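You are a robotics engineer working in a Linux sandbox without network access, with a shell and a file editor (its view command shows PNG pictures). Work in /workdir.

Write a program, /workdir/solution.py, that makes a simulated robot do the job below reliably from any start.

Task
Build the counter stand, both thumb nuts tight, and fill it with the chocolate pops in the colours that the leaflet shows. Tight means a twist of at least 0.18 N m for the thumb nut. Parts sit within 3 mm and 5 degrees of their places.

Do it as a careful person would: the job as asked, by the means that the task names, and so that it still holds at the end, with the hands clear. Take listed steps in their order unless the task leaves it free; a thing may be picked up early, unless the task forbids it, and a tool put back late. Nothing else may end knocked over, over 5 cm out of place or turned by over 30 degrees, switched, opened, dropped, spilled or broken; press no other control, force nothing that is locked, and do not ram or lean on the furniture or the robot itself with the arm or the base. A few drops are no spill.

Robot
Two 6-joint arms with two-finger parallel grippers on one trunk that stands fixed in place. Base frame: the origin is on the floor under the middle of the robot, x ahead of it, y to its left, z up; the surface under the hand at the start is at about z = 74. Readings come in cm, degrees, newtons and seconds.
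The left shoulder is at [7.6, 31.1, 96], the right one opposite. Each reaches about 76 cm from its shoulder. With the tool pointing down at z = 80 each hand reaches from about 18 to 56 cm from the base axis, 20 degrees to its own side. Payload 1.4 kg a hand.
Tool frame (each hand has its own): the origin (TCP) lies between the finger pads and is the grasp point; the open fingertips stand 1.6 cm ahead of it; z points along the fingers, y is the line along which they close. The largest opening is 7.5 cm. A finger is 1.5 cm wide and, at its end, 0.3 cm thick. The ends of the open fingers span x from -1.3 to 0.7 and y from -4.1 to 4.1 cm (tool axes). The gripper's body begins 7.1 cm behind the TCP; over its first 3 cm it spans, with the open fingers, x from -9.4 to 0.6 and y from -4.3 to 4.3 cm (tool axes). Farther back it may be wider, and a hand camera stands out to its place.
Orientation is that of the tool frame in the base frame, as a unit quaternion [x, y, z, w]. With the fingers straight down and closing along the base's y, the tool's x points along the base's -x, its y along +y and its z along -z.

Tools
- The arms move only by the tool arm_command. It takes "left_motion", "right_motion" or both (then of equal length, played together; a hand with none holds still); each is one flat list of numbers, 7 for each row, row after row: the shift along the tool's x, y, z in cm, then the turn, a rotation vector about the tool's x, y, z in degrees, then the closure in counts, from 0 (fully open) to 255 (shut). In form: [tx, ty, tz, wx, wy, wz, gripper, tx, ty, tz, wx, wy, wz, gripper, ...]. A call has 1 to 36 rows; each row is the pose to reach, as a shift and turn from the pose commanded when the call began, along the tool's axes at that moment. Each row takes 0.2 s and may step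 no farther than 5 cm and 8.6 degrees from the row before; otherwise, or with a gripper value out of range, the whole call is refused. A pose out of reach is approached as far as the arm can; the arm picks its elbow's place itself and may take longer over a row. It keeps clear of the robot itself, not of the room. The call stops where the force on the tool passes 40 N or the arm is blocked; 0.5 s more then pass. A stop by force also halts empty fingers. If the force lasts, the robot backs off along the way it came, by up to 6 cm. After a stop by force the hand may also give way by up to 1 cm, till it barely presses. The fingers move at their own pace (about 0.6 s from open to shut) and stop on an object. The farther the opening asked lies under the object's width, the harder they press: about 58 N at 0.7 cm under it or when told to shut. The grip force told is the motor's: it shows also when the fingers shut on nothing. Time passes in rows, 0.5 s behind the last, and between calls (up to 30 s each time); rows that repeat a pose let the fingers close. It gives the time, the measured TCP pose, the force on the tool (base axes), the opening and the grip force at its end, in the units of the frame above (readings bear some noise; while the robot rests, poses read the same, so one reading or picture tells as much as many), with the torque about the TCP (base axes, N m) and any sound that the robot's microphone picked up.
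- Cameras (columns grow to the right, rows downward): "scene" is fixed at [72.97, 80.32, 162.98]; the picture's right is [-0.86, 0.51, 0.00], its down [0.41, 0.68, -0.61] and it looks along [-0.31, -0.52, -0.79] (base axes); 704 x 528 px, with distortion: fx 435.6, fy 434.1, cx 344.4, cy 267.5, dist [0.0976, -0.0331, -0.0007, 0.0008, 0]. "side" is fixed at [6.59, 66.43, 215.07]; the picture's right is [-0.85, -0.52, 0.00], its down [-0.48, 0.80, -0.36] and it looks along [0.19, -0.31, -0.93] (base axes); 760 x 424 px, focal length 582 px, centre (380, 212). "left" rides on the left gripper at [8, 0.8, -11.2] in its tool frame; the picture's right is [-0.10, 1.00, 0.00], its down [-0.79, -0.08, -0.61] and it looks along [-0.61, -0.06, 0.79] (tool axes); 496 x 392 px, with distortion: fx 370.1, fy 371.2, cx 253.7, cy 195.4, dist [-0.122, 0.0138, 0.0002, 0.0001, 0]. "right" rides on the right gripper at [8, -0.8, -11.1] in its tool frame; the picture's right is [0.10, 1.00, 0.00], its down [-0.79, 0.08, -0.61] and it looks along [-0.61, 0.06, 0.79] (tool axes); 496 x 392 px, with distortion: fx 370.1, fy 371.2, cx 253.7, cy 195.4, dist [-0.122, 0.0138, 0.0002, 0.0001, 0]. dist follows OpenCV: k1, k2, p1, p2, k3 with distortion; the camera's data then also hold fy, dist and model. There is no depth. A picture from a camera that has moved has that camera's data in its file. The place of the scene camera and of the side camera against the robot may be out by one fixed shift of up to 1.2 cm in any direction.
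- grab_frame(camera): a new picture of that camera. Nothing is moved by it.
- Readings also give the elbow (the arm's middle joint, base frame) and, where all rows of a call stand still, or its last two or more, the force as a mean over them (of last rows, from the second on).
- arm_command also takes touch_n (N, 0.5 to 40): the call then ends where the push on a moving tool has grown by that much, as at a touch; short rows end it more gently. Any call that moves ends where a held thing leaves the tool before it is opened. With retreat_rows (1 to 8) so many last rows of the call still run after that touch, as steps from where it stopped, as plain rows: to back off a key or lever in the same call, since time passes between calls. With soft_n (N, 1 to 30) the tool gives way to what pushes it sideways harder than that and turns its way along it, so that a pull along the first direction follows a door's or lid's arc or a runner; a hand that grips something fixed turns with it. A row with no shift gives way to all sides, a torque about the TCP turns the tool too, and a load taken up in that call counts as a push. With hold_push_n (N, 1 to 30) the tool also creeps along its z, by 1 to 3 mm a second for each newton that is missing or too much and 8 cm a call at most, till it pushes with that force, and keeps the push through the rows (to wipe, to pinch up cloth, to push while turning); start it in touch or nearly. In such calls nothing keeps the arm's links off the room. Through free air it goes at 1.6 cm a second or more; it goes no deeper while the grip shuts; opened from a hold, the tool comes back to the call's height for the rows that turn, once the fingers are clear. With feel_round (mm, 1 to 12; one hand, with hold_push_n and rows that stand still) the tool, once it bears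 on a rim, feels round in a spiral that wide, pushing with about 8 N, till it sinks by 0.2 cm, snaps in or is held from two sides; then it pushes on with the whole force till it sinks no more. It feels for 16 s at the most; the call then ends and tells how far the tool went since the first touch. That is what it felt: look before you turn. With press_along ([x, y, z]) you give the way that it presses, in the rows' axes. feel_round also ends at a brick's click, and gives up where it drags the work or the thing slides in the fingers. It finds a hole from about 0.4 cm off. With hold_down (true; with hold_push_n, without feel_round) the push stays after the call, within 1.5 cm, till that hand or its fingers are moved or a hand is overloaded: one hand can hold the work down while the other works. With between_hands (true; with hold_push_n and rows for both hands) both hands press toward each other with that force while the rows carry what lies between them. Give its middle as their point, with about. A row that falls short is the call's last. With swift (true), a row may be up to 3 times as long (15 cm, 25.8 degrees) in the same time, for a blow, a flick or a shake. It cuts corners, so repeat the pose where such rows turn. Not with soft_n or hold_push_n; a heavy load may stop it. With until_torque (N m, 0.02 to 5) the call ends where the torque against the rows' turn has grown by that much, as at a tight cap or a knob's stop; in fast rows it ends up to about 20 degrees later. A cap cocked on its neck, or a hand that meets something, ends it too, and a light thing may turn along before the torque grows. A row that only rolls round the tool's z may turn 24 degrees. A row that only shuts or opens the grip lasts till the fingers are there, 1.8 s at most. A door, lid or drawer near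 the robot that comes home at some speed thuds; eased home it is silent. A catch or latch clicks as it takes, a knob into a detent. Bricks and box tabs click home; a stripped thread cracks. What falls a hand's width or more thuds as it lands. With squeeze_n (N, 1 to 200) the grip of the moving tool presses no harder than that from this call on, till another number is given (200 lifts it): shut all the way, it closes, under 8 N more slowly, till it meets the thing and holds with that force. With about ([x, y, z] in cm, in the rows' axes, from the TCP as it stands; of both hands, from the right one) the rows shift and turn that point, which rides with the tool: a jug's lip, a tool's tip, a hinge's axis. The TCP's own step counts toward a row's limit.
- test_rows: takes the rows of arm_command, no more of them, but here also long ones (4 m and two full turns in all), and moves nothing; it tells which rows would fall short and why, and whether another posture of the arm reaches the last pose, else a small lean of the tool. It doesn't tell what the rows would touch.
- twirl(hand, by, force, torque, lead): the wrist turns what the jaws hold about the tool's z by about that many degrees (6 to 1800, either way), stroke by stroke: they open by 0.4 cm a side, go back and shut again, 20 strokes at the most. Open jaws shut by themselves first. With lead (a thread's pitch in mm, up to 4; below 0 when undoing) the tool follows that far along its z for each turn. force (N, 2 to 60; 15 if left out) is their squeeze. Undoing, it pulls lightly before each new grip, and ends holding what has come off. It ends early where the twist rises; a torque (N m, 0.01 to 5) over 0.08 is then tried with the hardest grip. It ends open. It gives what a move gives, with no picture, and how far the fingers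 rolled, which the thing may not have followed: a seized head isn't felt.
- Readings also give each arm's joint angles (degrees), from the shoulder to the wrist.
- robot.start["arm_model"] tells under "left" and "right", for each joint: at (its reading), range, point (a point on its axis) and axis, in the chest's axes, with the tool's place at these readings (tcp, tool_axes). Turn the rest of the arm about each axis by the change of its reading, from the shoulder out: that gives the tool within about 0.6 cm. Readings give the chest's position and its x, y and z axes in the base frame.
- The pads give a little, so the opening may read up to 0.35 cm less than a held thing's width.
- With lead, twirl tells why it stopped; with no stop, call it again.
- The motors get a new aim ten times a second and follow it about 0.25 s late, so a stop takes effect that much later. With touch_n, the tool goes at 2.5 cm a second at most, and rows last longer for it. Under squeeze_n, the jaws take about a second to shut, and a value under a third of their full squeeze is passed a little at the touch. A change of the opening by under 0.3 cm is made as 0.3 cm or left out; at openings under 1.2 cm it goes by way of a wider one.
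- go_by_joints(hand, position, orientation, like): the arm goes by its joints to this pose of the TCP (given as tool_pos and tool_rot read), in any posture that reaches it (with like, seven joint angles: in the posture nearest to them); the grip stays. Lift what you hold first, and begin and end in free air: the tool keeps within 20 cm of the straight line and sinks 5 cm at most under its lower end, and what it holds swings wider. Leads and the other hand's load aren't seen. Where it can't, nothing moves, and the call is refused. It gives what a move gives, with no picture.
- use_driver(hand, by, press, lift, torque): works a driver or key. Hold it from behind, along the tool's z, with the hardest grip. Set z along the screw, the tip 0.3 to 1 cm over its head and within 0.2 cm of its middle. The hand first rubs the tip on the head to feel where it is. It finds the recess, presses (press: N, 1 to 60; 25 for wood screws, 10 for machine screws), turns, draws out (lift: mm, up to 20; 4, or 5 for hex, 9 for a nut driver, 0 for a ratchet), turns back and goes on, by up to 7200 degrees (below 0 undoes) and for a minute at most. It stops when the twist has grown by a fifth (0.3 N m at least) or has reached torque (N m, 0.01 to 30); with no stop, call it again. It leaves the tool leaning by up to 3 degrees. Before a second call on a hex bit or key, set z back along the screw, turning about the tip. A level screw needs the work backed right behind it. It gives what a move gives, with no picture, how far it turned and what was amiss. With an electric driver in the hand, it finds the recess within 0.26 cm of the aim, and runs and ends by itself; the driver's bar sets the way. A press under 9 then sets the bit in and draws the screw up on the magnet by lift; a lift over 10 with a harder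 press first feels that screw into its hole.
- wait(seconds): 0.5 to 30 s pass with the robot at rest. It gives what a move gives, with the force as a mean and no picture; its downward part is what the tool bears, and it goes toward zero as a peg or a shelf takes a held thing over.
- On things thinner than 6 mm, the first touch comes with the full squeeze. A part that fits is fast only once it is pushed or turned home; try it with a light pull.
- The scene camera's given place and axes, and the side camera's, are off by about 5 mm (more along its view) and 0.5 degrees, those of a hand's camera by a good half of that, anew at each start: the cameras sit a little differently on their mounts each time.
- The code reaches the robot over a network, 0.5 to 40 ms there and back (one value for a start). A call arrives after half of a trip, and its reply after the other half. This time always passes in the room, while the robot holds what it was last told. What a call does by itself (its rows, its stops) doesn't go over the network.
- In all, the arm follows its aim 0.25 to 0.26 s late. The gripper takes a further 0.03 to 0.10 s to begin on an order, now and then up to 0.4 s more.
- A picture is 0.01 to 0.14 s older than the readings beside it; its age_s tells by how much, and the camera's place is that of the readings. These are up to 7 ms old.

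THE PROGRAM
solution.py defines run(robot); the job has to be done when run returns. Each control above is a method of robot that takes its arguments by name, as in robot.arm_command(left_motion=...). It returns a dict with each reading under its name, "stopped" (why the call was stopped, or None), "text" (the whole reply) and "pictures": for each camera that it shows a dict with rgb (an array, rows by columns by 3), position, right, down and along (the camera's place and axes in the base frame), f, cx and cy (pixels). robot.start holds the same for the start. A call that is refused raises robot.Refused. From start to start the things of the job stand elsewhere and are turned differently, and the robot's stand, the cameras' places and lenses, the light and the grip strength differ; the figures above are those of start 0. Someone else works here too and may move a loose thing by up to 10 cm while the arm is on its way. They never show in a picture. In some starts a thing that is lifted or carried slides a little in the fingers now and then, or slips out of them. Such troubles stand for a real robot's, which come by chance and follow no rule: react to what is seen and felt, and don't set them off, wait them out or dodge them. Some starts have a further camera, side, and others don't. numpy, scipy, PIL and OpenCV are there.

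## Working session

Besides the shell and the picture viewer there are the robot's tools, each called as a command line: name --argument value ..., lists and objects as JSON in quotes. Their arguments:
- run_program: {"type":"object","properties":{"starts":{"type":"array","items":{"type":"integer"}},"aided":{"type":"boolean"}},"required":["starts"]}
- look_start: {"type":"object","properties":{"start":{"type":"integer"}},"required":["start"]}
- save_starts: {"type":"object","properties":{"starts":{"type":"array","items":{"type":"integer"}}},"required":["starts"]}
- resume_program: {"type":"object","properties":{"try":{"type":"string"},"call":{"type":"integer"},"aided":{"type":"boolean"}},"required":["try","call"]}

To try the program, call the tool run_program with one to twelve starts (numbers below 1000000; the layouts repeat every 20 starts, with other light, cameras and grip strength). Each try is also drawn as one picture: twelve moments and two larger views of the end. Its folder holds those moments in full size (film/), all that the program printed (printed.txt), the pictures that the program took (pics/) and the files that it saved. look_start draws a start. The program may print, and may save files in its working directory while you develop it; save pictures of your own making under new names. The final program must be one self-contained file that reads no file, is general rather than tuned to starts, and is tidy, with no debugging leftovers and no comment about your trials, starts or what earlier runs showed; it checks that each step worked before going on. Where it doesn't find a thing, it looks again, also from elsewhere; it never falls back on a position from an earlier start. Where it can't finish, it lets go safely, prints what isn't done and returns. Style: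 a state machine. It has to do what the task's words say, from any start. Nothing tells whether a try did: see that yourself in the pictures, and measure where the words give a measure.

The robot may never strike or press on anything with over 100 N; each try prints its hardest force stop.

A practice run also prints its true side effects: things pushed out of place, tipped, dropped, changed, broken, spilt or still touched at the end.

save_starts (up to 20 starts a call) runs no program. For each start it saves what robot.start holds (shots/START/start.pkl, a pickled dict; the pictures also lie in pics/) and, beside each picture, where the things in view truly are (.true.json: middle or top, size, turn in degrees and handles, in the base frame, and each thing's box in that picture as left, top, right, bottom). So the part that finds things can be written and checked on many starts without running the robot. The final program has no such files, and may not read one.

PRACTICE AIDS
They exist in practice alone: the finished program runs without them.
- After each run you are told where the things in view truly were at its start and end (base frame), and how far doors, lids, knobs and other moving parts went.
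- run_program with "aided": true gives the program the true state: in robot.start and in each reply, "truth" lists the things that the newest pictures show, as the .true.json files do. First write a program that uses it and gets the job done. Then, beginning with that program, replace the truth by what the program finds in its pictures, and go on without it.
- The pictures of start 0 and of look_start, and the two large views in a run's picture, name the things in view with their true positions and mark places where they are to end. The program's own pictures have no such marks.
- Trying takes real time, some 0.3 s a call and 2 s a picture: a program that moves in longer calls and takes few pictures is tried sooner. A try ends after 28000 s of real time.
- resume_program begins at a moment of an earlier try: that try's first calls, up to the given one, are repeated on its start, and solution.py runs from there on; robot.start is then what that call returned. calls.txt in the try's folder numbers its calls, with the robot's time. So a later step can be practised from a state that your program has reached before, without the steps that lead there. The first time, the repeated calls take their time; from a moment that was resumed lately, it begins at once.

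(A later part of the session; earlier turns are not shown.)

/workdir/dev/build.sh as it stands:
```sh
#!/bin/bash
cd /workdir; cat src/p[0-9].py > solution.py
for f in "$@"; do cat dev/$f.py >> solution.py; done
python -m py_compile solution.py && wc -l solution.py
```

```bash
cd /workdir; sed -n 346,440p src/p7.py; cat src/p8.py
```

```text
    def set_down(self, place):
        """Sets the held thing down on the table."""
        rig, scene, hold = self.rig, self.scene, self.hold
        places = [place._replace(pose=shifted(place.pose, lift * EZ)) for lift in (0, 0.3, 0.6)]
        plan = next(filter(None, map(self.plan_put, places)), None)
        if plan is None:
            raise Setback('the %s cannot be set down from this grip' % hold.kind)
        rig.travel(hold.hand, rig.posture(hold.hand, shifted(plan.target @ inv(hold.grip), 2.5 * EZ)), scene.solids(), 0.6)
        self.measure_in_hand()
        rig.resync(hold.hand)
        self.lower(plan.target @ inv(hold.grip), 0)
        thing = Thing(hold.kind, plan.target)
        scene.loose.append(thing)
        self.let_go()
        self.find_again(hold.hand, thing)

    def nut_height(self, hand, slot):
        """How high the hand's camera sees a nut above its seat."""
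        scene, nut = self.scene, self.scene.mounted[slot]
        scene.calibration.new_place(0.2)
        picture = scene.look(hand)
        seen, merit = refit([picture], 'nut', scene.stand @ nut.pose, spread([1] * 3, [0.06, 0.06, 0.25]), 14)
        if merit < 0.2:
            raise Setback('the nut is not seen on its rod')
        nut.pose = pose(p=[slot.x, slot.y, seen[2, 3] - TABLE])
        return nut.point[2] - slot.z

    def wind(self, hand, first, centre, span, press, idling):
        """One stroke on a nut, in small steps once it is snug. Tells whether the nut came tight.

        Idling lists the twists read while the nut ran free, which are the arm's own friction.
        """
        rig, angle, twists, wary, tight = self.rig, 0, [0], 0, False
        rig.settle(hand, first, FINGERTIPS, 0.15, 2)
        if abs(rig.set_gap(hand, 0, SQUEEZE['nut']) - NUT_WIDTH) > 0.3:
            raise Setback('the fingers did not close on the nut')
        while angle < span - 1 and not tight:
            arc = np.linspace(angle, min(angle + (2.5 if wary else 75), span), 15)[1:]
            poses = shifted(turned(first, vec(0, 0, -arc), centre), -press * EZ)
            whole = rig.trace(hand, poses, 0.8, until_torque=1.0 if wary else 0.15)
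            reached = (bearing(first[:3, 1]) - bearing(rig.tool(hand)[:3, 1]) + 30) % 360 - 30
            angle = arc[-1] if whole else max(reached, angle + 0.5)
            if whole and not wary:
                idling.append(rig.twist(hand))
            twists.append(rig.twist(hand) - np.median(idling))
            wary = 5 if twists[-1] > SNUG or not whole else max(wary - 1, 0)
            tight = min(twists[-2:]) > TIGHT or min(twists[-6:]) > 0.7 * TIGHT
            if rig.gap(hand) < NUT_WIDTH - 0.35:
                raise Setback('the fingers slid off the nut')
        rig.slide(hand, shifted(rig.tool(hand), 0.3 * EZ))
        rig.set_gap(hand, NUT_WIDTH + STROKE_GAP)
        return tight

    def screw(self, slot):
        """Runs a nut down its rod, stroke by stroke, until it is tight."""
        rig, scene, seat = self.rig, self.scene, np.array(slot[1:4])
        hand, first, span = self.planner.stroke(apply(scene.stand, seat), scene.solids(but=slot))
        first, height, idling = inv(scene.stand) @ first, LEAD_IN, [0.04]
        rig.park(OTHER[hand], scene.solids())
        self.set_fingers(hand, NUT_WIDTH + STROKE_GAP)
        rig.travel(hand, rig.posture(hand, scene.stand @ first @ pose(p=-BACK_OFF * EZ)), scene.solids(), 0.8)
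        self.nut_height(hand, slot)
        rig.resync(hand)
        rig.slide(hand, scene.stand @ shifted(first, (height + 0.3) * EZ), 0.3)
        for _ in range(int(1.7 * THREAD / span) + 1):
            height = np.clip((height - LEAD_IN * span / THREAD + self.nut_height(hand, slot)) / 2, 0, LEAD_IN)
            start = shifted(first, height * EZ)
            if self.wind(hand, scene.stand @ start, apply(scene.stand, seat), span, 0.4 * height, idling):
                break
            back = shifted(turned(start, vec(0, 0, np.linspace(-span, 0, 45)[1:]), seat), 0.3 * EZ)
            if not rig.trace(hand, scene.stand @ back, 1.0, until_torque=0.25):
                raise Setback('the open fingers caught on something')
        else:
            raise Setback('the nut does not come tight')
        rig.slide(hand, rig.tool(hand) @ pose(p=-3.4 * EZ), 0.3)
        scene.calibration.new_place(0.5)
        if self.nut_height(hand, slot) > 0.35:
            raise Setback('the nut is stuck above the shelf')

    def free(self):
        """After a setback: opens fingers that have caught something by chance, and draws both hands back."""
        rig = self.rig
        for hand in HANDS:
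            if rig.grip[hand] == closure(0) and not (self.holding() and self.hold.hand == hand):
                rig.set_gap(hand, rig.gap(hand) + RELEASE_GAP)
            self.withdraw(hand, 4 * (rig.tool(hand)[2, 3] < TABLE + SHELF_TOP + STICK + 3))

    def give_up(self):
        """Lowers a thing that is still held onto whatever is under it, and lets it go."""
        if self.holding():
            tool = self.rig.tool(self.hold.hand)
            self.lower(shifted(tool, (TABLE - tool[2, 3]) * EZ), 0)
            self.let_go()


# ---------------------------------------------------------------------------------- the machine

# A place on the stand: the kind that belongs there, its middle, and how deep it goes on or in.
Slot = namedtuple('Slot', 'kind x y z entry')
RODS = (ROD_Y, -ROD_Y)
FRAME = ([Slot('pillar', ROW_X, y, BASE_TOP + PILLAR_HEIGHT / 2, ROD_TOP - BASE_TOP) for y in RODS]
         + [Slot('shelf', ROW_X, 0, SHELF_TOP - SHELF_THICK / 2, ROD_TOP - SHELF_TOP + SHELF_THICK)]
         + [Slot('nut', ROW_X, y, SHELF_TOP + NUT_HEIGHT / 2, ROD_TOP - SHELF_TOP) for y in RODS])
SOCKETS = [(ROW_X, y, SHELF_TOP + STICK) for y in SHELF_ROW] + [(-ROW_X, y, BASE_TOP + STICK) for y in BASE_ROW]

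# So many setbacks are borne for one slot.
PATIENCE = 8


class Job:
    """The state machine. Each state is a method that gives the next one; a setback leads to recover."""

    def __init__(self, robot):
        self.rig = Rig(robot)
        self.scene, self.planner = Scene(self.rig), Planner(self.rig)
        self.hands = Hands(self.rig, self.scene, self.planner)
        self.slots, self.done, self.awkward, self.setbacks, self.drags = [], set(), [], Counter(), Counter()
        self.slot, self.thing, self.plan, self.resting = None, None, None, None

    def run(self, state):
        """Goes from state to state. A refused call or a fit that breaks down counts as a setback, too."""
        while state:
            try:
                state = state()
            except Exception as trouble:
                print('%s: %s' % (state.__name__, trouble))
                self.setbacks[self.slot] += 1
                if self.setbacks[self.slot] >= PATIENCE + 4:
                    state = self.finish
                else:
                    state = self.choose if isinstance(trouble, PoorPlan) else self.recover

    def place(self, slot):
        spins = np.array([0, 180.0]) if slot.kind == 'shelf' else ANY_SPIN
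        short = LEAD_IN * (slot.kind == 'nut')
        return Place(self.scene.stand @ pose(p=slot[1:4] + short * EZ), slot.entry - short, spins)

    def finished_stand(self):
        return [solid for slot in self.slots for solid in solids_of(slot.kind, self.place(slot).pose)]

    def seen_at(self, slot, seat, pictures):
        """The thing that the pictures show at a slot, in the stand's frame, and whether it sits there well."""
        stand = self.scene.stand
        slack = 1.5 if slot.kind in FLAVOURS else 1
        seen, merit = refit(pictures, slot.kind, stand @ seat, slack ** 2 * spread([2] * 3, [0.3, 0.3, 0.2]), 12 * slack)
        thing = Thing(slot.kind, inv(stand) @ seen, merit)
        miss = (apply(thing.pose, PROBES[slot.kind]) - apply(seat, PROBES[slot.kind])) * [0.7, 0.7, 1]
        return thing, merit > 0.15 and norm(miss).max() < 0.45 * slack and angle_between(thing.pose[:3, 2], EZ) < 12

    def confirm(self, slot, seat, pictures):
        """Makes sure that a thing sits at its slot, with closer looks where the pictures leave doubt."""
        scene = self.scene
        scene.mounted[slot] = Thing(slot.kind, seat)
        for _ in range(4):
            if pictures and self.seen_at(slot, seat, pictures[-2:])[1]:
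                return
            points = place_spheres(scene.stand @ seat, spheres_of(slot.kind))[:, :3]
            pictures = pictures + [scene.close_look(points, 20, scene.solids(slot), earlier=pictures)]
        del scene.mounted[slot]
        self.done.discard(slot)
        sunk = shifted(seat, -LEAD_IN * EZ)
        if slot.kind == 'nut' and sunk[2, 3] > slot.z - 0.2 and self.seen_at(slot, sunk, pictures[-2:])[1]:
            scene.loose.append(Thing('nut', scene.stand @ sunk @ pose(rot(180 * EX))))
            raise PoorPlan('the nut slid past the thread, so it is upside down')
        raise Setback('the %s does not sit in its place' % slot.kind)

    # ---- ways to get at one of some things; each gives the state that sets about it, or None

    def plan_direct(self, things, slot):
        plans = [(self.planner.direct(thing, self.place(slot), self.scene.solids(thing)), thing) for thing in things]
        self.plan, self.thing = max(plans, key=lambda pair: pair[0].merit if pair[0] else -np.inf)
        self.resting = None
        return self.plan and self.pick

    def plan_relay(self, things, slot, bold=False):
        planner, scene = self.planner, self.scene
        for self.thing in things:
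            solids = scene.solids(self.thing)
            holds = {hand: planner.takes(hand, self.thing, solids, bold) for hand in HANDS}
            self.plan = planner.relay(holds, self.thing, self.place(slot), scene.spots, solids, self.finished_stand())
            if self.plan:
                self.resting = Place(self.plan.target, 0.5, ANY_SPIN)
                return self.pick
        return None

    def plan_drag(self, things, rounds):
        for self.thing in things:
            most = rounds * (2 if self.thing.kind in FLAVOURS else 4)
            self.plan = self.drags[self.thing.kind] < most and self.planner.drag(self.thing, self.scene.solids(self.thing))
            if self.plan:
                return self.drag
        return None

    # ---- the states

    def start(self):
        for hand in HANDS:
            self.scene.measure_fingers(hand)
        self.scene.find_stand()
        for hand in HANDS:
            self.scene.calibrate(hand)
        return self.survey

    def survey(self):
        scene = self.scene
        try:
            scene.sweep(scene.cells())
            scene.take_stock()
        finally:
            scene.pictures = []
        if not self.slots:
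            pops = [Slot(flavour, *at, SOCKET) for flavour, at in zip(scene.read_leaflet(), SOCKETS)]
            far = {slot: min(norm(self.place(slot).pose[:3, 3] - shoulder(hand)) for hand in HANDS) for slot in pops}
            self.slots = FRAME + sorted(pops, key=lambda slot: (-slot.z, -far[slot]))
        fixed = solids_of('base', scene.stand) + [s for thing in scene.fixtures for s in thing.solids] + self.finished_stand()
        self.awkward = [thing for thing in scene.loose if thing.kind in FLAVOURS + ('nut',)
                        and not self.planner.can_take(thing, fixed)]
        return self.choose

    def choose(self):
        scene = self.scene
        waiting = [slot for slot in self.slots if slot not in self.done and (slot in FRAME or self.setbacks[slot] < PATIENCE)]
        if not waiting or self.setbacks[waiting[0]] >= PATIENCE:
            return self.check
        self.slot = slot = waiting[0]
        if slot in scene.mounted:
            return self.screw
        for thing in scene.loose:
            thing.level()
        for thing in self.awkward:
            homes = [home for home in waiting if home.kind == thing.kind]
            state = thing in scene.loose and homes and (self.plan_relay([thing], homes[-1]) or self.plan_drag([thing], 1))
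            if state:
                return state
        things = [thing for thing in scene.loose if thing.kind == slot.kind]
        if not things:
            raise Setback('no %s was found' % slot.kind)
        state = (self.plan_direct(things, slot) or self.plan_relay(things, slot) or self.plan_drag(things, 2)
                 or self.plan_relay(things, slot, bold=True) or self.plan_drag(things, 3))
        if state:
            return state
        neighbours = [other for other in scene.loose if other not in things + self.awkward
                      and min(norm(other.point - thing.point) for thing in things) < 12]
        self.awkward += neighbours
        raise (PoorPlan if neighbours else Setback)('no %s can be taken' % slot.kind)

    def drag(self):
        self.drags[self.thing.kind] += 1
        self.hands.drag(self.thing, self.plan)
        return self.survey

    def pick(self):
        self.hands.pick(self.thing, self.plan)
        return self.set_down if self.resting else self.put

    def set_down(self):
        self.hands.set_down(self.resting)
        return self.choose

    def put(self):
        """Puts the held thing in its place. One that slips out right over it may have fallen in, which recover looks into."""
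        scene, hands, slot, hand, place = self.scene, self.hands, self.slot, self.hands.hold.hand, self.place(self.slot)
        if hands.plan_put(place) is None:
            return self.put_aside
        try:
            seat = hands.insert(place)
        except Setback:
            if not hands.holding() and norm((self.rig.tool(hand) - place.pose)[:2, 3]) < 4:
                scene.mounted[slot] = Thing(slot.kind, inv(scene.stand) @ place.pose)
            raise
        hands.let_go()
        scene.mounted[slot] = Thing(slot.kind, seat)
        self.confirm(slot, seat, hands.look_at_work(hand))
        if slot.kind != 'nut':
            self.done.add(slot)
        return self.choose

    def put_aside(self):
        """Chooses where to set the held thing down, so as to take it anew."""
        scene, hold = self.scene, self.hands.hold
        spots, solids, thing = scene.spots, scene.solids(), Thing(hold.kind, hold.origin)
        plan = self.planner.relay({hold.hand: hold.grips}, thing, self.place(self.slot), spots, solids, self.finished_stand())
        if plan:
            self.resting = Place(plan.target, 0.5, ANY_SPIN)
        else:
            self.resting = hold.kind != 'shelf' and self.planner.anywhere(hold, spots, solids) or Place(hold.origin, 0.5, NO_SPIN)
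        return self.set_down

    def screw(self):
        self.hands.screw(self.slot)
        self.done.add(self.slot)
        return self.choose

    def recover(self):
        """Draws back, finds the stand again, and goes on with what is held or looks over the table anew."""
        scene, hands = self.scene, self.hands
        hands.free()
        if not self.slots and len(scene.calibration.sights) < 12:
            return self.start
        idle = [hand for hand in HANDS if not len(self.rig.load[hand])]
        for hand in idle:
            hands.set_fingers(hand, SHUT)
        if hands.hold:
            self.rig.park(hands.hold.hand, scene.solids())
        scene.calibration.new_place(4)
        scene.find_stand(idle)
        if hands.hold:
            return self.put_aside if self.resting or self.setbacks[self.slot] % 2 == 0 else self.put
        if self.slot in scene.mounted and self.slot not in self.done:
            self.confirm(self.slot, scene.mounted[self.slot].pose, [])
            if self.slot.kind != 'nut':
                self.done.add(self.slot)
            return self.choose
        return self.survey

    def check(self):
        """Looks over the finished stand."""
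        scene, pictures = self.scene, []
        shown = [slot for slot in self.slots if slot in self.done and slot.kind != 'pillar']
        for hand in HANDS:
            self.hands.set_fingers(hand, SHUT)
        for _ in range(2 * bool(shown)):
            points = apply(scene.stand, [slot[1:4] for slot in shown])
            pictures.append(scene.close_look(points + 2 * EZ, 28, [], earlier=pictures))
        for self.slot in shown:
            self.confirm(self.slot, scene.mounted[self.slot].pose, pictures)
        return self.finish

    def finish(self):
        """Lets go, takes the arms away and tells what is not done."""
        hands = self.hands
        for step in (hands.free, hands.give_up, *[partial(self.rig.park, hand, self.scene.unexplored()) for hand in HANDS]):
            try:
                step()
            except Exception as trouble:
                print('finish: %s' % trouble)
        left = ['%s at y = %+.0f cm' % (slot.kind, slot.y) for slot in self.slots if slot not in self.done]
        print('Not done: ' + (', '.join(left) or 'the whole job') if left or not self.slots else 'The stand is built and filled.')


def run(robot):
    job = Job(robot)
    job.run(job.start)
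```

```bash
cd /workdir; python dev/lint.py 130; dev/build.sh dbg x9; cd dev; (time python dry.py 3) 2>&1 | tail -8; python seq.py 0 2>&1 | tail -4; python seq.py 1 2>&1 | tail -4; cd ..; dev/build.sh; grep -n "print(\|open(\|truth\|import " solution.py
```

```text
2586 lines; over 130 : 0 max 130
2721 solution.py
The stand is built and filled.
3 robot s 915 cpu 47

real	0m47.621s
user	0m46.422s
sys	0m1.140s
186 14 D R38 p40 p36 s39 n36 n36 r37 r35 w30 m31 w35 m27 R47 m36 R39 w37 r23 | had 2 19s
188 14 D D R43 p38 p29 s35 n35 n33 r35 w35 m36 r31 w30 R46 m37 r32 R46 m36 R44 w36 | had 4 24s
192 14 R44 p41 p40 s40 n36 n35 r31 w34 m37 r26 w30 m33 r26 R43 m38 R45 w36 | had 3 19s
194 14 D R-64 p40 p40 s39 n36 n34 r30 w32 R47 r36 m33 w31 m26 R45 m35 r29 w11 | had 2 17s
187 14 p40 p39 s38 n34 n35 r37 w35 m34 r35 m33 w34 r35 R46 w36 m29 | had 1 11s
190 14 R47 p40 p39 s37 n36 n35 r36 w35 m34 r32 m34 w37 r32 w23 m31 | had 1 13s
193 14 p40 p38 s40 n36 n33 r34 r25 w37 m28 w18 m28 m22 R47 w37 R45 r36 | had 3 18s
195 14 p40 p39 s38 n35 n35 r32 w39 m39 r12 w37 m35 r23 w30 m34 | had 0 10s
2585 solution.py
6:from collections import Counter, namedtuple
7:from functools import cached_property, lru_cache, partial
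9:import cv2
10:import numpy as np
11:from scipy import ndimage
12:from scipy.spatial import ConvexHull
13:from scipy.spatial.transform import Rotation
2368:                print('%s: %s' % (state.__name__, trouble))
2578:                print('finish: %s' % trouble)
2580:        print('Not done: ' + (', '.join(left) or 'the whole job') if left or not self.slots else 'The stand is built and filled.')
```

```bash
cd /workdir; grep -n "stick_is_down" -B3 -A10 src/p5.py | sed -n 1,90p
```

```text
203-        outward, stick = bearing(thing.point - shoulder(hand)), bearing(-thing.pose[:3, 2])
204-        swing, radius = np.clip((outward - stick) % 360 - 180, -75, 75), RNG.uniform(4, 6, (count, 1))
205-        starts = radius * heading(stick - np.sign(swing) * RNG.uniform(12, 25, count))
206:        shifts, stick_is_down = radius * heading(stick + swing) - starts, pop and thing.pose[2, 2] > 0
207:        plan = stick_is_down and abs(swing) > 15 and self.best_drag(hand, thing, starts, shifts, solids + thing.solids[:1])
208-        if plan and apply(plan.first, 1.6 * EZ)[2] < TABLE + 1.1:
209-            return plan
210-        inward = np.tile(0.7 * pop * EZ - 6 * heading(outward), (count, 1))
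211-        return self.best_drag(hand, thing, RNG.uniform(0.5, 3, (count, 1)) * heading(outward), inward, solids) or plan or None
212-
213-    def best_drag(self, hand, thing, starts, shifts, solids):
214-        """Of strokes from starts about a thing, the one for which the fingertips get lowest with ease; or None."""
215-        tilts = heading(RNG.normal(bearing(thing.point - shoulder(hand)) - 90, 15, len(starts)))
216-        pointing = -rot(tilts * RNG.uniform(35, 72, (len(starts), 1))) @ EZ
217-        tools = along(thing.point + starts, pointing, RNG.normal(size=starts.shape)) @ pose(p=-1.6 * EZ)
```

run_program --starts '[308,309,310,311,312,313,314,315,316,317,318,319]' --aided false

```text
start 308: the program ran to its end; ended at 2331 s after 1440 calls; force stops 0; side effects: none; picture: runs/034_start308/film.png
truly, at the start (base frame, cm): stand base middle [50.0, 16.2, 78.7], turned -97.0 degrees; stand shelf middle [34.5, 15.7, 76.6], turned -97.0 degrees; wooden pillar middle [37.9, 33.4, 76.5], turned -137.0 degrees; wooden pillar middle [65.2, 10.4, 76.5], turned -57.0 degrees; milk chocolate pop middle [52.0, 59.7, 74.9], turned 119.0 degrees; white chocolate pop middle [62.6, -2.0, 74.9], turned 174.0 degrees; ruby chocolate pop middle [37.9, -5.7, 74.9], turned -14.0 degrees; milk chocolate pop middle [65.1, 46.0, 74.9], turned -99.0 degrees; white chocolate pop middle [41.6, 60.9, 74.9], turned 17.0 degrees; ruby chocolate pop middle [30.4, -9.1, 74.9], turned -22.0 degrees; milk chocolate pop middle [54.2, 53.9, 74.9], turned 86.0 degrees; white chocolate pop middle [36.1, 33.9, 77.7], turned 97.0 degrees; ruby chocolate pop middle [45.7, -35.3, 74.9], turned -174.0 degrees; thumb nut middle [74.4, 54.2, 74.8], turned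 -153.0 degrees; thumb nut middle [67.2, -17.0, 74.8], turned -141.0 degrees; drying block middle [46.5, -17.5, 75.3], turned -90.0 degrees
truly, at the end (base frame, cm): stand base middle [50.2, 16.2, 78.7], turned -98.0 degrees; stand shelf middle [54.3, 15.5, 82.6], turned -99.0 degrees; wooden pillar middle [52.4, 3.2, 78.7], turned 99.0 degrees; wooden pillar middle [56.2, 28.0, 78.7], turned -14.0 degrees; milk chocolate pop middle [47.6, 27.1, 80.6], turned 16.0 degrees; white chocolate pop middle [44.5, 6.2, 80.7], turned 154.0 degrees; ruby chocolate pop middle [55.8, 23.2, 86.6], turned 22.0 degrees; milk chocolate pop middle [54.6, 17.8, 86.6], turned 5.0 degrees; white chocolate pop middle [53.6, 12.6, 86.6], turned -1.0 degrees; ruby chocolate pop middle [52.9, 7.8, 86.6], turned -161.0 degrees; milk chocolate pop middle [44.9, 11.3, 80.6], turned 168.0 degrees; white chocolate pop middle [46.9, 21.9, 80.7], turned -92.0 degrees; ruby chocolate pop middle [46.3, 16.7, 80.6], turned 102.0 degrees; thumb nut middle [52.5, 3.2, 83.0], turned 135.0 degrees; thumb nut middle [56.2, 27.9, 83.0], turned -137.0 degrees; drying block middle [45.9, 44.3, 75.3], turned -85.0 degrees
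The stand is built and filled.

start 309: the program ran to its end; ended at 2068 s after 1366 calls; force stops 0; side effects: none; picture: runs/034_start309/film.png
truly, at the start (base frame, cm): stand base middle [55.0, 13.2, 78.7], turned -92.0 degrees; stand shelf middle [42.9, 14.8, 76.6], turned -88.0 degrees; wooden pillar middle [69.6, 25.0, 76.5], turned -121.0 degrees; wooden pillar middle [48.8, -30.2, 76.5], turned -160.0 degrees; milk chocolate pop middle [73.8, 49.1, 74.9], turned -167.0 degrees; white chocolate pop middle [70.3, -9.7, 74.9], turned -137.0 degrees; ruby chocolate pop middle [40.5, -31.9, 74.9], turned -179.0 degrees; milk chocolate pop middle [54.7, 34.8, 74.9], turned -65.0 degrees; white chocolate pop middle [58.9, 62.0, 74.9], turned 16.0 degrees; ruby chocolate pop middle [68.5, 12.3, 74.9], turned 85.0 degrees; milk chocolate pop middle [44.3, 37.9, 74.9], turned -157.0 degrees; white chocolate pop middle [51.7, 50.1, 79.1], turned -35.0 degrees; ruby chocolate pop middle [36.5, -4.4, 74.9], turned -8.0 degrees; thumb nut middle [37.7, 34.1, 74.8], turned -36.0 degrees; thumb nut middle [48.9, -8.0, 74.8], turned -141.0 degrees; drying block middle [51.5, 47.5, 75.3], turned -90.0 degrees
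truly, at the end (base frame, cm): stand base middle [54.5, 13.6, 78.7], turned -93.0 degrees; stand shelf middle [58.7, 13.5, 82.6], turned -93.0 degrees; wooden pillar middle [59.3, 26.0, 78.7], turned -134.0 degrees; wooden pillar middle [58.1, 0.9, 78.7], turned -175.0 degrees; milk chocolate pop middle [50.2, 8.7, 80.6], turned 123.0 degrees; white chocolate pop middle [50.6, 18.9, 80.6], turned 77.0 degrees; ruby chocolate pop middle [59.2, 22.0, 86.6], turned 150.0 degrees; milk chocolate pop middle [58.7, 15.9, 86.6], turned 1.0 degrees; white chocolate pop middle [49.5, 2.8, 80.6], turned -6.0 degrees; ruby chocolate pop middle [58.5, 5.8, 86.6], turned 119.0 degrees; milk chocolate pop middle [50.9, 24.4, 80.7], turned 5.0 degrees; white chocolate pop middle [58.9, 11.1, 86.6], turned -98.0 degrees; ruby chocolate pop middle [49.9, 13.9, 80.6], turned 68.0 degrees; thumb nut middle [59.3, 25.9, 83.0], turned 3.0 degrees; thumb nut middle [58.1, 0.9, 83.0], turned -158.0 degrees; drying block middle [51.5, 47.5, 75.3], turned -90.0 degrees
pick: stopped in row 7 (left hand): the held thing left the tool
put: stopped in row 6 (left hand): the held thing left the tool
The stand is built and filled.

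start 310: the program ran to its end; ended at 1956 s after 1261 calls; force stops 0; side effects: none; picture: runs/034_start310/film.png
truly, at the start (base frame, cm): stand base middle [50.3, 7.6, 78.7], turned -89.0 degrees; stand shelf middle [37.9, 11.1, 76.6], turned -91.0 degrees; wooden pillar middle [62.5, 34.8, 76.5], turned -145.0 degrees; wooden pillar middle [40.5, -32.8, 76.5], turned 156.0 degrees; milk chocolate pop middle [62.6, 20.0, 74.9], turned 171.0 degrees; white chocolate pop middle [32.0, -8.6, 74.9], turned 120.0 degrees; ruby chocolate pop middle [31.7, -14.6, 74.8], turned 104.0 degrees; milk chocolate pop middle [34.8, 33.0, 74.9], turned -134.0 degrees; white chocolate pop middle [71.5, 43.2, 74.9], turned -122.0 degrees; ruby chocolate pop middle [64.2, 4.7, 74.9], turned -123.0 degrees; milk chocolate pop middle [50.2, 51.7, 75.0], turned -178.0 degrees; white chocolate pop middle [52.0, 30.4, 74.9], turned 33.0 degrees; ruby chocolate pop middle [30.6, -27.3, 74.7], turned 47.0 degrees; thumb nut middle [37.3, 51.1, 74.8], turned 108.0 degrees; thumb nut middle [58.3, -13.0, 74.8], turned 12.0 degrees; drying block middle [46.5, 42.5, 75.3], turned -90.0 degrees
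truly, at the end (base frame, cm): stand base middle [50.7, 7.6, 78.7], turned -89.0 degrees; stand shelf middle [54.9, 7.7, 82.6], turned -89.0 degrees; wooden pillar middle [54.7, 20.2, 78.7], turned -155.0 degrees; wooden pillar middle [55.0, -4.8, 78.7], turned 140.0 degrees; milk chocolate pop middle [55.2, 10.8, 86.6], turned 122.0 degrees; white chocolate pop middle [55.0, 5.4, 86.6], turned 151.0 degrees; ruby chocolate pop middle [55.2, 15.6, 86.6], turned 105.0 degrees; milk chocolate pop middle [46.3, 18.2, 80.7], turned 12.0 degrees; white chocolate pop middle [46.9, -3.1, 80.7], turned 129.0 degrees; ruby chocolate pop middle [55.3, -0.1, 86.6], turned 115.0 degrees; milk chocolate pop middle [46.9, 2.3, 80.6], turned 140.0 degrees; white chocolate pop middle [46.6, 13.0, 80.7], turned -55.0 degrees; ruby chocolate pop middle [46.6, 7.3, 80.7], turned 75.0 degrees; thumb nut middle [54.8, 20.2, 83.0], turned 51.0 degrees; thumb nut middle [55.0, -4.8, 83.0], turned 4.0 degrees; drying block middle [46.5, 42.5, 75.3], turned -90.0 degrees
put: stopped in row 7 (left hand): the held thing left the tool
pick: stopped in row 12 (left hand): the held thing left the tool
The stand is built and filled.

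start 311: the program ran to its end; ended at 2892 s after 1681 calls; force stops 0; side effects: none; picture: runs/034_start311/film.png
truly, at the start (base frame, cm): stand base middle [37.8, 32.0, 78.7], turned 90.0 degrees; stand shelf middle [25.6, 36.5, 76.6], turned -89.0 degrees; wooden pillar middle [54.4, 49.3, 76.5], turned 22.0 degrees; wooden pillar middle [53.3, -8.0, 76.5], turned 9.0 degrees; milk chocolate pop middle [68.9, 56.9, 74.9], turned -149.0 degrees; white chocolate pop middle [20.9, 13.5, 74.7], turned 92.0 degrees; ruby chocolate pop middle [52.1, 22.0, 74.9], turned 69.0 degrees; milk chocolate pop middle [54.8, 37.3, 74.9], turned -54.0 degrees; white chocolate pop middle [57.5, 72.5, 74.9], turned -173.0 degrees; ruby chocolate pop middle [40.8, -4.5, 74.9], turned -88.0 degrees; milk chocolate pop middle [23.8, 58.7, 74.9], turned 50.0 degrees; white chocolate pop middle [46.5, 78.0, 74.9], turned -135.0 degrees; ruby chocolate pop middle [53.5, 8.5, 74.9], turned -107.0 degrees; thumb nut middle [66.1, 67.6, 74.8], turned 139.0 degrees; thumb nut middle [24.2, -9.9, 74.8], turned -50.0 degrees; drying block middle [42.4, 3.5, 75.3], turned -93.0 degrees
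truly, at the end (base frame, cm): stand base middle [37.6, 31.7, 78.7], turned 90.0 degrees; stand shelf middle [33.5, 31.7, 82.6], turned -90.0 degrees; wooden pillar middle [33.4, 19.2, 78.7], turned -68.0 degrees; wooden pillar middle [33.5, 44.3, 78.7], turned 139.0 degrees; milk chocolate pop middle [33.8, 29.2, 86.6], turned -140.0 degrees; white chocolate pop middle [33.7, 34.6, 86.6], turned 146.0 degrees; ruby chocolate pop middle [33.2, 23.3, 86.6], turned 28.0 degrees; milk chocolate pop middle [41.5, 20.8, 80.7], turned 166.0 degrees; white chocolate pop middle [41.6, 26.5, 80.7], turned 171.0 degrees; ruby chocolate pop middle [33.8, 40.0, 86.6], turned -176.0 degrees; milk chocolate pop middle [42.0, 37.5, 80.6], turned 5.0 degrees; white chocolate pop middle [42.2, 42.3, 80.6], turned 102.0 degrees; ruby chocolate pop middle [42.0, 31.5, 80.7], turned -33.0 degrees; thumb nut middle [33.5, 44.3, 83.0], turned 155.0 degrees; thumb nut middle [33.4, 19.3, 83.0], turned -38.0 degrees; shelf rest middle [25.6, 36.5, 74.6], turned -89.0 degrees
pick: the nut lies otherwise than planned for
drag: the nut lies otherwise than planned for
pick: the white lies otherwise than planned for
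The stand is built and filled.

start 312: the program ran to its end; ended at 1831 s after 1157 calls; force stops 0; side effects: none; picture: runs/034_start312/film.png
truly, at the start (base frame, cm): stand base middle [49.8, 29.9, 78.7], turned -80.0 degrees; stand shelf middle [31.0, 33.7, 76.6], turned -90.0 degrees; wooden pillar middle [50.2, 50.0, 76.5], turned -143.0 degrees; wooden pillar middle [58.1, 3.6, 76.5], turned 178.0 degrees; milk chocolate pop middle [46.3, 56.5, 74.9], turned 80.0 degrees; white chocolate pop middle [25.7, -5.3, 74.9], turned 178.0 degrees; ruby chocolate pop middle [51.4, -15.0, 74.9], turned 69.0 degrees; milk chocolate pop middle [60.0, 70.3, 74.9], turned 44.0 degrees; white chocolate pop middle [40.6, 76.7, 74.9], turned 138.0 degrees; ruby chocolate pop middle [48.3, 7.7, 74.9], turned 76.0 degrees; milk chocolate pop middle [58.2, 56.2, 74.9], turned -137.0 degrees; white chocolate pop middle [39.2, 49.8, 74.9], turned 99.0 degrees; ruby chocolate pop middle [40.2, -18.2, 74.9], turned 1.0 degrees; thumb nut middle [36.8, 43.4, 74.8], turned -41.0 degrees; thumb nut middle [39.7, 9.9, 74.8], turned -173.0 degrees; drying block middle [41.5, -2.5, 75.3], turned -90.0 degrees
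truly, at the end (base frame, cm): stand base middle [49.8, 29.8, 78.7], turned -80.0 degrees; stand shelf middle [54.0, 30.5, 82.6], turned -80.0 degrees; wooden pillar middle [51.8, 42.8, 78.7], turned -150.0 degrees; wooden pillar middle [56.3, 18.2, 78.7], turned -161.0 degrees; milk chocolate pop middle [46.8, 23.4, 80.6], turned -33.0 degrees; white chocolate pop middle [54.3, 27.4, 86.6], turned 24.0 degrees; ruby chocolate pop middle [45.8, 28.7, 80.6], turned 115.0 degrees; milk chocolate pop middle [43.9, 39.4, 80.7], turned -13.0 degrees; white chocolate pop middle [44.7, 34.0, 80.6], turned 19.0 degrees; ruby chocolate pop middle [52.2, 38.6, 86.6], turned 42.0 degrees; milk chocolate pop middle [53.5, 33.5, 86.6], turned 25.0 degrees; white chocolate pop middle [47.8, 18.1, 80.6], turned 34.0 degrees; ruby chocolate pop middle [55.9, 22.5, 86.6], turned 147.0 degrees; thumb nut middle [56.2, 18.2, 83.0], turned -38.0 degrees; thumb nut middle [51.8, 42.8, 83.0], turned -149.0 degrees; shelf rest middle [30.3, 28.8, 74.6], turned -81.0 degrees
put: stopped in row 4 (left hand): the held thing left the tool
screw: the fingers did not close on the nut
The stand is built and filled.

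start 313: the program ran to its end; ended at 2034 s after 1247 calls; force stops 0; side effects: none; picture: runs/034_start313/film.png
truly, at the start (base frame, cm): stand base middle [44.0, 30.0, 78.7], turned -90.0 degrees; stand shelf middle [27.8, 28.1, 76.6], turned 78.0 degrees; wooden pillar middle [34.2, 77.0, 76.5], turned -27.0 degrees; wooden pillar middle [42.8, -18.8, 76.5], turned 46.0 degrees; milk chocolate pop middle [36.6, 53.6, 77.4], turned -17.0 degrees; white chocolate pop middle [26.4, 0.5, 74.9], turned 14.0 degrees; ruby chocolate pop middle [31.1, -13.7, 74.9], turned 79.0 degrees; milk chocolate pop middle [57.7, 36.5, 74.9], turned 165.0 degrees; white chocolate pop middle [39.0, 50.8, 74.9], turned -140.0 degrees; ruby chocolate pop middle [25.5, 7.6, 74.8], turned 42.0 degrees; milk chocolate pop middle [46.5, 75.3, 74.9], turned -139.0 degrees; white chocolate pop middle [63.1, 52.1, 74.9], turned 58.0 degrees; ruby chocolate pop middle [58.2, 18.0, 74.9], turned 102.0 degrees; thumb nut middle [31.0, 54.3, 74.8], turned 0.0 degrees; thumb nut middle [52.1, -16.7, 74.8], turned 35.0 degrees; drying block middle [41.5, -2.5, 75.3], turned -90.0 degrees
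truly, at the end (base frame, cm): stand base middle [44.2, 29.9, 78.7], turned -90.0 degrees; stand shelf middle [48.5, 29.8, 82.6], turned 90.0 degrees; wooden pillar middle [48.4, 42.4, 78.7], turned -68.0 degrees; wooden pillar middle [48.5, 17.5, 78.7], turned 118.0 degrees; milk chocolate pop middle [39.7, 24.8, 80.6], turned 63.0 degrees; white chocolate pop middle [40.0, 18.7, 80.6], turned 85.0 degrees; ruby chocolate pop middle [48.8, 21.6, 86.6], turned 103.0 degrees; milk chocolate pop middle [39.7, 41.0, 80.6], turned -173.0 degrees; white chocolate pop middle [48.1, 27.4, 86.6], turned 176.0 degrees; ruby chocolate pop middle [48.7, 38.2, 86.6], turned 146.0 degrees; milk chocolate pop middle [48.7, 32.8, 86.6], turned 154.0 degrees; white chocolate pop middle [39.9, 34.9, 80.6], turned 8.0 degrees; ruby chocolate pop middle [40.2, 30.0, 80.7], turned -122.0 degrees; thumb nut middle [48.4, 42.4, 83.0], turned 10.0 degrees; thumb nut middle [48.4, 17.4, 83.0], turned 87.0 degrees; shelf rest middle [28.7, 28.3, 74.6], turned -87.0 degrees
pick: the milk is not where it was
The stand is built and filled.

start 314: the program ran to its end; ended at 2012 s after 1259 calls; force stops 0; side effects: none; picture: runs/034_start314/film.png
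truly, at the start (base frame, cm): stand base middle [49.0, 25.0, 78.7], turned -90.0 degrees; stand shelf middle [37.1, 23.2, 76.6], turned -87.0 degrees; wooden pillar middle [59.1, 16.7, 76.5], turned 66.0 degrees; wooden pillar middle [50.9, 3.0, 76.5], turned 19.0 degrees; milk chocolate pop middle [46.6, 48.3, 74.9], turned 101.0 degrees; white chocolate pop middle [40.1, -20.9, 74.9], turned 111.0 degrees; ruby chocolate pop middle [51.4, -19.5, 74.9], turned 60.0 degrees; milk chocolate pop middle [63.5, 27.2, 74.9], turned -172.0 degrees; white chocolate pop middle [33.8, 44.5, 74.9], turned 121.0 degrees; ruby chocolate pop middle [47.7, -13.0, 74.9], turned -110.0 degrees; milk chocolate pop middle [76.2, 48.7, 74.9], turned 52.0 degrees; white chocolate pop middle [66.2, 44.5, 74.9], turned -177.0 degrees; ruby chocolate pop middle [68.0, -15.5, 74.9], turned -65.0 degrees; thumb nut middle [48.0, 71.1, 74.8], turned 69.0 degrees; thumb nut middle [44.0, 4.9, 74.8], turned 173.0 degrees; drying block middle [48.3, -6.3, 75.3], turned -93.0 degrees
truly, at the end (base frame, cm): stand base middle [49.0, 24.9, 78.7], turned -89.0 degrees; stand shelf middle [53.2, 24.8, 82.6], turned -89.0 degrees; wooden pillar middle [53.4, 12.4, 78.7], turned 67.0 degrees; wooden pillar middle [53.1, 37.4, 78.7], turned 62.0 degrees; milk chocolate pop middle [44.6, 19.2, 80.6], turned 29.0 degrees; white chocolate pop middle [45.3, 13.9, 80.6], turned 104.0 degrees; ruby chocolate pop middle [44.5, 25.1, 80.6], turned 95.0 degrees; milk chocolate pop middle [53.0, 27.9, 86.6], turned 167.0 degrees; white chocolate pop middle [53.2, 21.7, 86.6], turned 49.0 degrees; ruby chocolate pop middle [53.4, 16.8, 86.7], turned 1.0 degrees; milk chocolate pop middle [44.6, 35.3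, 80.6], turned -160.0 degrees; white chocolate pop middle [44.8, 30.5, 80.7], turned 159.0 degrees; ruby chocolate pop middle [52.8, 32.9, 86.6], turned -34.0 degrees; thumb nut middle [53.4, 12.4, 83.0], turned -17.0 degrees; thumb nut middle [53.1, 37.4, 83.0], turned -163.0 degrees; drying block middle [46.5, 57.5, 75.3], turned -90.0 degrees
pick: stopped in row 6 (left hand): the held thing left the tool
pick: no free way for the left arm
pick: the fingers did not close on the milk
The stand is built and filled.

start 315: the program ran to its end; ended at 1656 s after 1063 calls; force stops 0; side effects: none; picture: runs/034_start315/film.png
truly, at the start (base frame, cm): stand base middle [44.0, 10.0, 78.7], turned -90.0 degrees; stand shelf middle [30.2, 9.4, 76.6], turned -99.0 degrees; wooden pillar middle [62.5, 11.9, 76.5], turned 30.0 degrees; wooden pillar middle [32.2, -13.6, 76.5], turned -150.0 degrees; milk chocolate pop middle [55.5, 20.2, 74.9], turned 172.0 degrees; white chocolate pop middle [41.3, -9.9, 74.9], turned 99.0 degrees; ruby chocolate pop middle [43.3, -38.3, 74.9], turned 117.0 degrees; milk chocolate pop middle [35.8, 34.9, 74.9], turned -108.0 degrees; white chocolate pop middle [37.9, 29.9, 74.9], turned -55.0 degrees; ruby chocolate pop middle [50.7, -14.8, 74.9], turned -72.0 degrees; milk chocolate pop middle [53.6, 39.1, 76.5], turned 25.0 degrees; white chocolate pop middle [44.1, 51.1, 76.5], turned -26.0 degrees; ruby chocolate pop middle [59.1, -2.7, 74.9], turned 73.0 degrees; thumb nut middle [55.1, 4.4, 74.8], turned 113.0 degrees; thumb nut middle [62.6, -15.4, 74.8], turned 113.0 degrees; drying block middle [41.3, 45.9, 75.3], turned -98.0 degrees
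truly, at the end (base frame, cm): stand base middle [43.9, 10.0, 78.7], turned -90.0 degrees; stand shelf middle [48.1, 9.9, 82.6], turned -90.0 degrees; wooden pillar middle [48.1, -2.6, 78.7], turned 10.0 degrees; wooden pillar middle [48.2, 22.5, 78.7], turned -101.0 degrees; milk chocolate pop middle [40.0, 20.7, 80.7], turned 42.0 degrees; white chocolate pop middle [40.0, 15.4, 80.7], turned 98.0 degrees; ruby chocolate pop middle [48.5, 1.9, 86.6], turned 112.0 degrees; milk chocolate pop middle [47.9, 12.4, 86.6], turned 0.0 degrees; white chocolate pop middle [39.5, -0.6, 80.6], turned -147.0 degrees; ruby chocolate pop middle [39.6, 9.7, 80.7], turned 71.0 degrees; milk chocolate pop middle [40.1, 4.5, 80.6], turned -46.0 degrees; white chocolate pop middle [47.9, 7.0, 86.6], turned 20.0 degrees; ruby chocolate pop middle [48.0, 17.7, 86.6], turned 49.0 degrees; thumb nut middle [48.2, 22.4, 83.0], turned 85.0 degrees; thumb nut middle [48.1, -2.6, 83.0], turned 113.0 degrees; drying block middle [41.3, 45.9, 75.3], turned -98.0 degrees
The stand is built and filled.

start 316: the program ran to its end; ended at 1806 s after 1090 calls; force stops 0; side effects: none; picture: runs/034_start316/film.png
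truly, at the start (base frame, cm): stand base middle [37.7, 32.5, 78.7], turned -89.0 degrees; stand shelf middle [21.7, 42.4, 76.0], turned 88.0 degrees; wooden pillar middle [55.0, 42.2, 76.5], turned 10.0 degrees; wooden pillar middle [54.6, 32.5, 76.5], turned 88.0 degrees; milk chocolate pop middle [23.2, 61.7, 74.9], turned -149.0 degrees; white chocolate pop middle [62.4, 17.0, 74.9], turned 130.0 degrees; ruby chocolate pop middle [46.6, -11.1, 74.9], turned -3.0 degrees; milk chocolate pop middle [50.7, 50.7, 74.9], turned 135.0 degrees; white chocolate pop middle [36.8, 79.5, 74.9], turned -38.0 degrees; ruby chocolate pop middle [28.6, -10.0, 74.9], turned 110.0 degrees; milk chocolate pop middle [33.5, 57.8, 74.9], turned 58.0 degrees; white chocolate pop middle [40.7, 54.6, 74.9], turned -149.0 degrees; ruby chocolate pop middle [58.6, -0.5, 74.9], turned 48.0 degrees; thumb nut middle [57.8, 67.4, 74.8], turned -45.0 degrees; thumb nut middle [23.2, 11.3, 74.8], turned 44.0 degrees; drying block middle [36.5, 2.5, 75.3], turned -90.0 degrees
truly, at the end (base frame, cm): stand base middle [37.7, 32.5, 78.7], turned -90.0 degrees; stand shelf middle [41.9, 32.6, 82.6], turned -90.0 degrees; wooden pillar middle [42.0, 20.1, 78.7], turned -21.0 degrees; wooden pillar middle [41.9, 45.1, 78.7], turned 86.0 degrees; milk chocolate pop middle [33.9, 43.4, 80.6], turned 77.0 degrees; white chocolate pop middle [33.5, 38.0, 80.7], turned 1.0 degrees; ruby chocolate pop middle [42.1, 24.2, 86.6], turned 94.0 degrees; milk chocolate pop middle [33.8, 27.2, 80.7], turned 180.0 degrees; white chocolate pop middle [41.8, 29.5, 86.6], turned 13.0 degrees; ruby chocolate pop middle [41.7, 41.0, 86.6], turned -171.0 degrees; milk chocolate pop middle [42.2, 35.6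, 86.6], turned -46.0 degrees; white chocolate pop middle [33.2, 21.7, 80.6], turned 167.0 degrees; ruby chocolate pop middle [33.6, 32.8, 80.7], turned 175.0 degrees; thumb nut middle [41.9, 20.1, 83.0], turned -173.0 degrees; thumb nut middle [41.8, 45.1, 83.0], turned -141.0 degrees; shelf rest middle [26.0, 35.0, 74.6], turned -90.0 degrees
The stand is built and filled.

start 317: the program ran to its end; ended at 1991 s after 1273 calls; force stops 0; side effects: none; picture: runs/034_start317/film.png
truly, at the start (base frame, cm): stand base middle [48.7, 13.5, 78.7], turned -91.0 degrees; stand shelf middle [36.4, 13.3, 76.6], turned -88.0 degrees; wooden pillar middle [49.1, 32.3, 76.5], turned -18.0 degrees; wooden pillar middle [47.4, -34.2, 76.5], turned 33.0 degrees; milk chocolate pop middle [57.9, 34.9, 74.9], turned -25.0 degrees; white chocolate pop middle [42.9, -23.7, 76.5], turned -10.0 degrees; ruby chocolate pop middle [61.9, 2.9, 74.9], turned -70.0 degrees; milk chocolate pop middle [77.8, 37.1, 74.9], turned -42.0 degrees; white chocolate pop middle [67.2, 40.4, 74.9], turned 161.0 degrees; ruby chocolate pop middle [57.7, -32.0, 74.9], turned 134.0 degrees; milk chocolate pop middle [52.2, 61.3, 74.9], turned -118.0 degrees; white chocolate pop middle [37.6, 39.4, 74.9], turned -111.0 degrees; ruby chocolate pop middle [46.7, -24.7, 74.9], turned 69.0 degrees; thumb nut middle [37.0, 32.0, 74.8], turned 119.0 degrees; thumb nut middle [40.0, -5.7, 74.8], turned -99.0 degrees; drying block middle [46.5, -17.5, 75.3], turned -90.0 degrees
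truly, at the end (base frame, cm): stand base middle [48.2, 13.5, 78.7], turned -94.0 degrees; stand shelf middle [52.4, 13.2, 82.6], turned -94.0 degrees; wooden pillar middle [53.2, 25.7, 78.7], turned -25.0 degrees; wooden pillar middle [51.7, 0.8, 78.7], turned 9.0 degrees; milk chocolate pop middle [43.6, 8.0, 80.6], turned 0.0 degrees; white chocolate pop middle [51.9, 10.2, 86.6], turned -98.0 degrees; ruby chocolate pop middle [52.1, 4.7, 86.6], turned 55.0 degrees; milk chocolate pop middle [44.8, 24.8, 80.7], turned -146.0 degrees; white chocolate pop middle [44.6, 19.2, 80.7], turned 144.0 degrees; ruby chocolate pop middle [43.7, 13.6, 80.6], turned 108.0 degrees; milk chocolate pop middle [52.2, 15.6, 86.6], turned 149.0 degrees; white chocolate pop middle [43.2, 2.6, 80.6], turned 10.0 degrees; ruby chocolate pop middle [52.9, 21.3, 86.7], turned 107.0 degrees; thumb nut middle [53.2, 25.7, 83.0], turned 157.0 degrees; thumb nut middle [51.6, 0.8, 83.0], turned -172.0 degrees; drying block middle [46.5, 47.5, 75.3], turned -90.0 degrees
The stand is built and filled.

start 318: the program ran to its end; ended at 1874 s after 1209 calls; force stops 0; side effects: none; picture: runs/034_start318/film.png
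truly, at the start (base frame, cm): stand base middle [43.8, 16.5, 78.7], turned -89.0 degrees; stand shelf middle [30.6, 16.1, 76.6], turned -90.0 degrees; wooden pillar middle [55.1, 24.5, 76.5], turned 5.0 degrees; wooden pillar middle [34.9, -31.5, 76.5], turned 142.0 degrees; milk chocolate pop middle [58.0, 35.7, 74.9], turned 45.0 degrees; white chocolate pop middle [62.2, -2.0, 74.9], turned -54.0 degrees; ruby chocolate pop middle [31.7, -5.1, 74.9], turned -128.0 degrees; milk chocolate pop middle [32.1, 38.6, 74.9], turned -119.0 degrees; white chocolate pop middle [63.9, 43.7, 74.9], turned -177.0 degrees; ruby chocolate pop middle [53.7, -28.3, 74.9], turned 134.0 degrees; milk chocolate pop middle [32.0, 55.5, 74.9], turned 106.0 degrees; white chocolate pop middle [43.1, 58.8, 74.9], turned 134.0 degrees; ruby chocolate pop middle [46.5, -5.0, 74.9], turned -5.0 degrees; thumb nut middle [45.6, 36.8, 74.8], turned -130.0 degrees; thumb nut middle [48.5, -3.5, 74.8], turned 94.0 degrees; drying block middle [41.5, -17.5, 75.3], turned -90.0 degrees
truly, at the end (base frame, cm): stand base middle [44.3, 16.4, 78.7], turned -90.0 degrees; stand shelf middle [48.5, 16.4, 82.6], turned -90.0 degrees; wooden pillar middle [48.4, 28.9, 78.7], turned 23.0 degrees; wooden pillar middle [48.6, 3.9, 78.7], turned -109.0 degrees; milk chocolate pop middle [40.1, 27.4, 80.7], turned 1.0 degrees; white chocolate pop middle [48.2, 13.6, 86.6], turned -24.0 degrees; ruby chocolate pop middle [48.3, 8.6, 86.6], turned -15.0 degrees; milk chocolate pop middle [48.3, 18.7, 86.6], turned 14.0 degrees; white chocolate pop middle [39.8, 5.8, 80.6], turned 150.0 degrees; ruby chocolate pop middle [40.2, 16.1, 80.7], turned 106.0 degrees; milk chocolate pop middle [40.4,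 11.2, 80.6], turned 86.0 degrees; white chocolate pop middle [40.1, 21.5, 80.7], turned -2.0 degrees; ruby chocolate pop middle [48.7, 24.2, 86.6], turned 91.0 degrees; thumb nut middle [48.4, 28.9, 83.0], turned -155.0 degrees; thumb nut middle [48.5, 3.9, 83.0], turned 67.0 degrees; drying block middle [42.2, 47.6, 75.3], turned -89.0 degrees
The stand is built and filled.

start 319: the program ran to its end; ended at 1765 s after 1111 calls; force stops 0; side effects: none; picture: runs/034_start319/film.png
truly, at the start (base frame, cm): stand base middle [44.0, 10.0, 78.7], turned -90.0 degrees; stand shelf middle [30.9, 14.6, 76.6], turned -96.0 degrees; wooden pillar middle [59.1, 18.2, 76.5], turned 6.0 degrees; wooden pillar middle [57.1, 7.3, 76.5], turned -27.0 degrees; milk chocolate pop middle [46.0, 56.7, 74.9], turned 79.0 degrees; white chocolate pop middle [26.8, -21.3, 74.9], turned -8.0 degrees; ruby chocolate pop middle [59.7, -3.6, 74.9], turned -168.0 degrees; milk chocolate pop middle [48.2, 35.8, 76.2], turned 17.0 degrees; white chocolate pop middle [31.1, 53.0, 74.9], turned 169.0 degrees; ruby chocolate pop middle [30.8, -11.3, 74.9], turned -56.0 degrees; milk chocolate pop middle [40.5, 54.8, 74.9], turned -67.0 degrees; white chocolate pop middle [64.5, 36.3, 74.9], turned -171.0 degrees; ruby chocolate pop middle [52.3, -9.0, 75.2], turned 27.0 degrees; thumb nut middle [57.4, 28.5, 74.8], turned 55.0 degrees; thumb nut middle [38.5, -11.3, 74.8], turned 164.0 degrees; drying block middle [41.5, -22.5, 75.3], turned -90.0 degrees
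truly, at the end (base frame, cm): stand base middle [44.2, 10.0, 78.7], turned -91.0 degrees; stand shelf middle [48.4, 9.9, 82.6], turned -91.0 degrees; wooden pillar middle [48.6, 22.5, 78.7], turned 8.0 degrees; wooden pillar middle [48.2, -2.6, 78.7], turned -49.0 degrees; milk chocolate pop middle [40.2, 4.9, 80.6], turned 83.0 degrees; white chocolate pop middle [39.8, 15.2, 80.6], turned 80.0 degrees; ruby chocolate pop middle [48.5, 2.1, 86.6], turned 129.0 degrees; milk chocolate pop middle [40.3, 20.7, 80.7], turned -3.0 degrees; white chocolate pop middle [48.6, 7.0, 86.6], turned 64.0 degrees; ruby chocolate pop middle [40.4, 10.0, 80.6], turned 69.0 degrees; milk chocolate pop middle [48.2, 12.4, 86.6], turned -11.0 degrees; white chocolate pop middle [40.1, -1.0, 80.6], turned -84.0 degrees; ruby chocolate pop middle [48.9, 18.1, 86.6], turned 76.0 degrees; thumb nut middle [48.5, 22.5, 83.0], turned 29.0 degrees; thumb nut middle [48.2, -2.5, 83.0], turned 105.0 degrees
pick: no free way for the left arm
pick: the milk lies otherwise than planned for
set_down: no free way for the left arm
The stand is built and filled.
```

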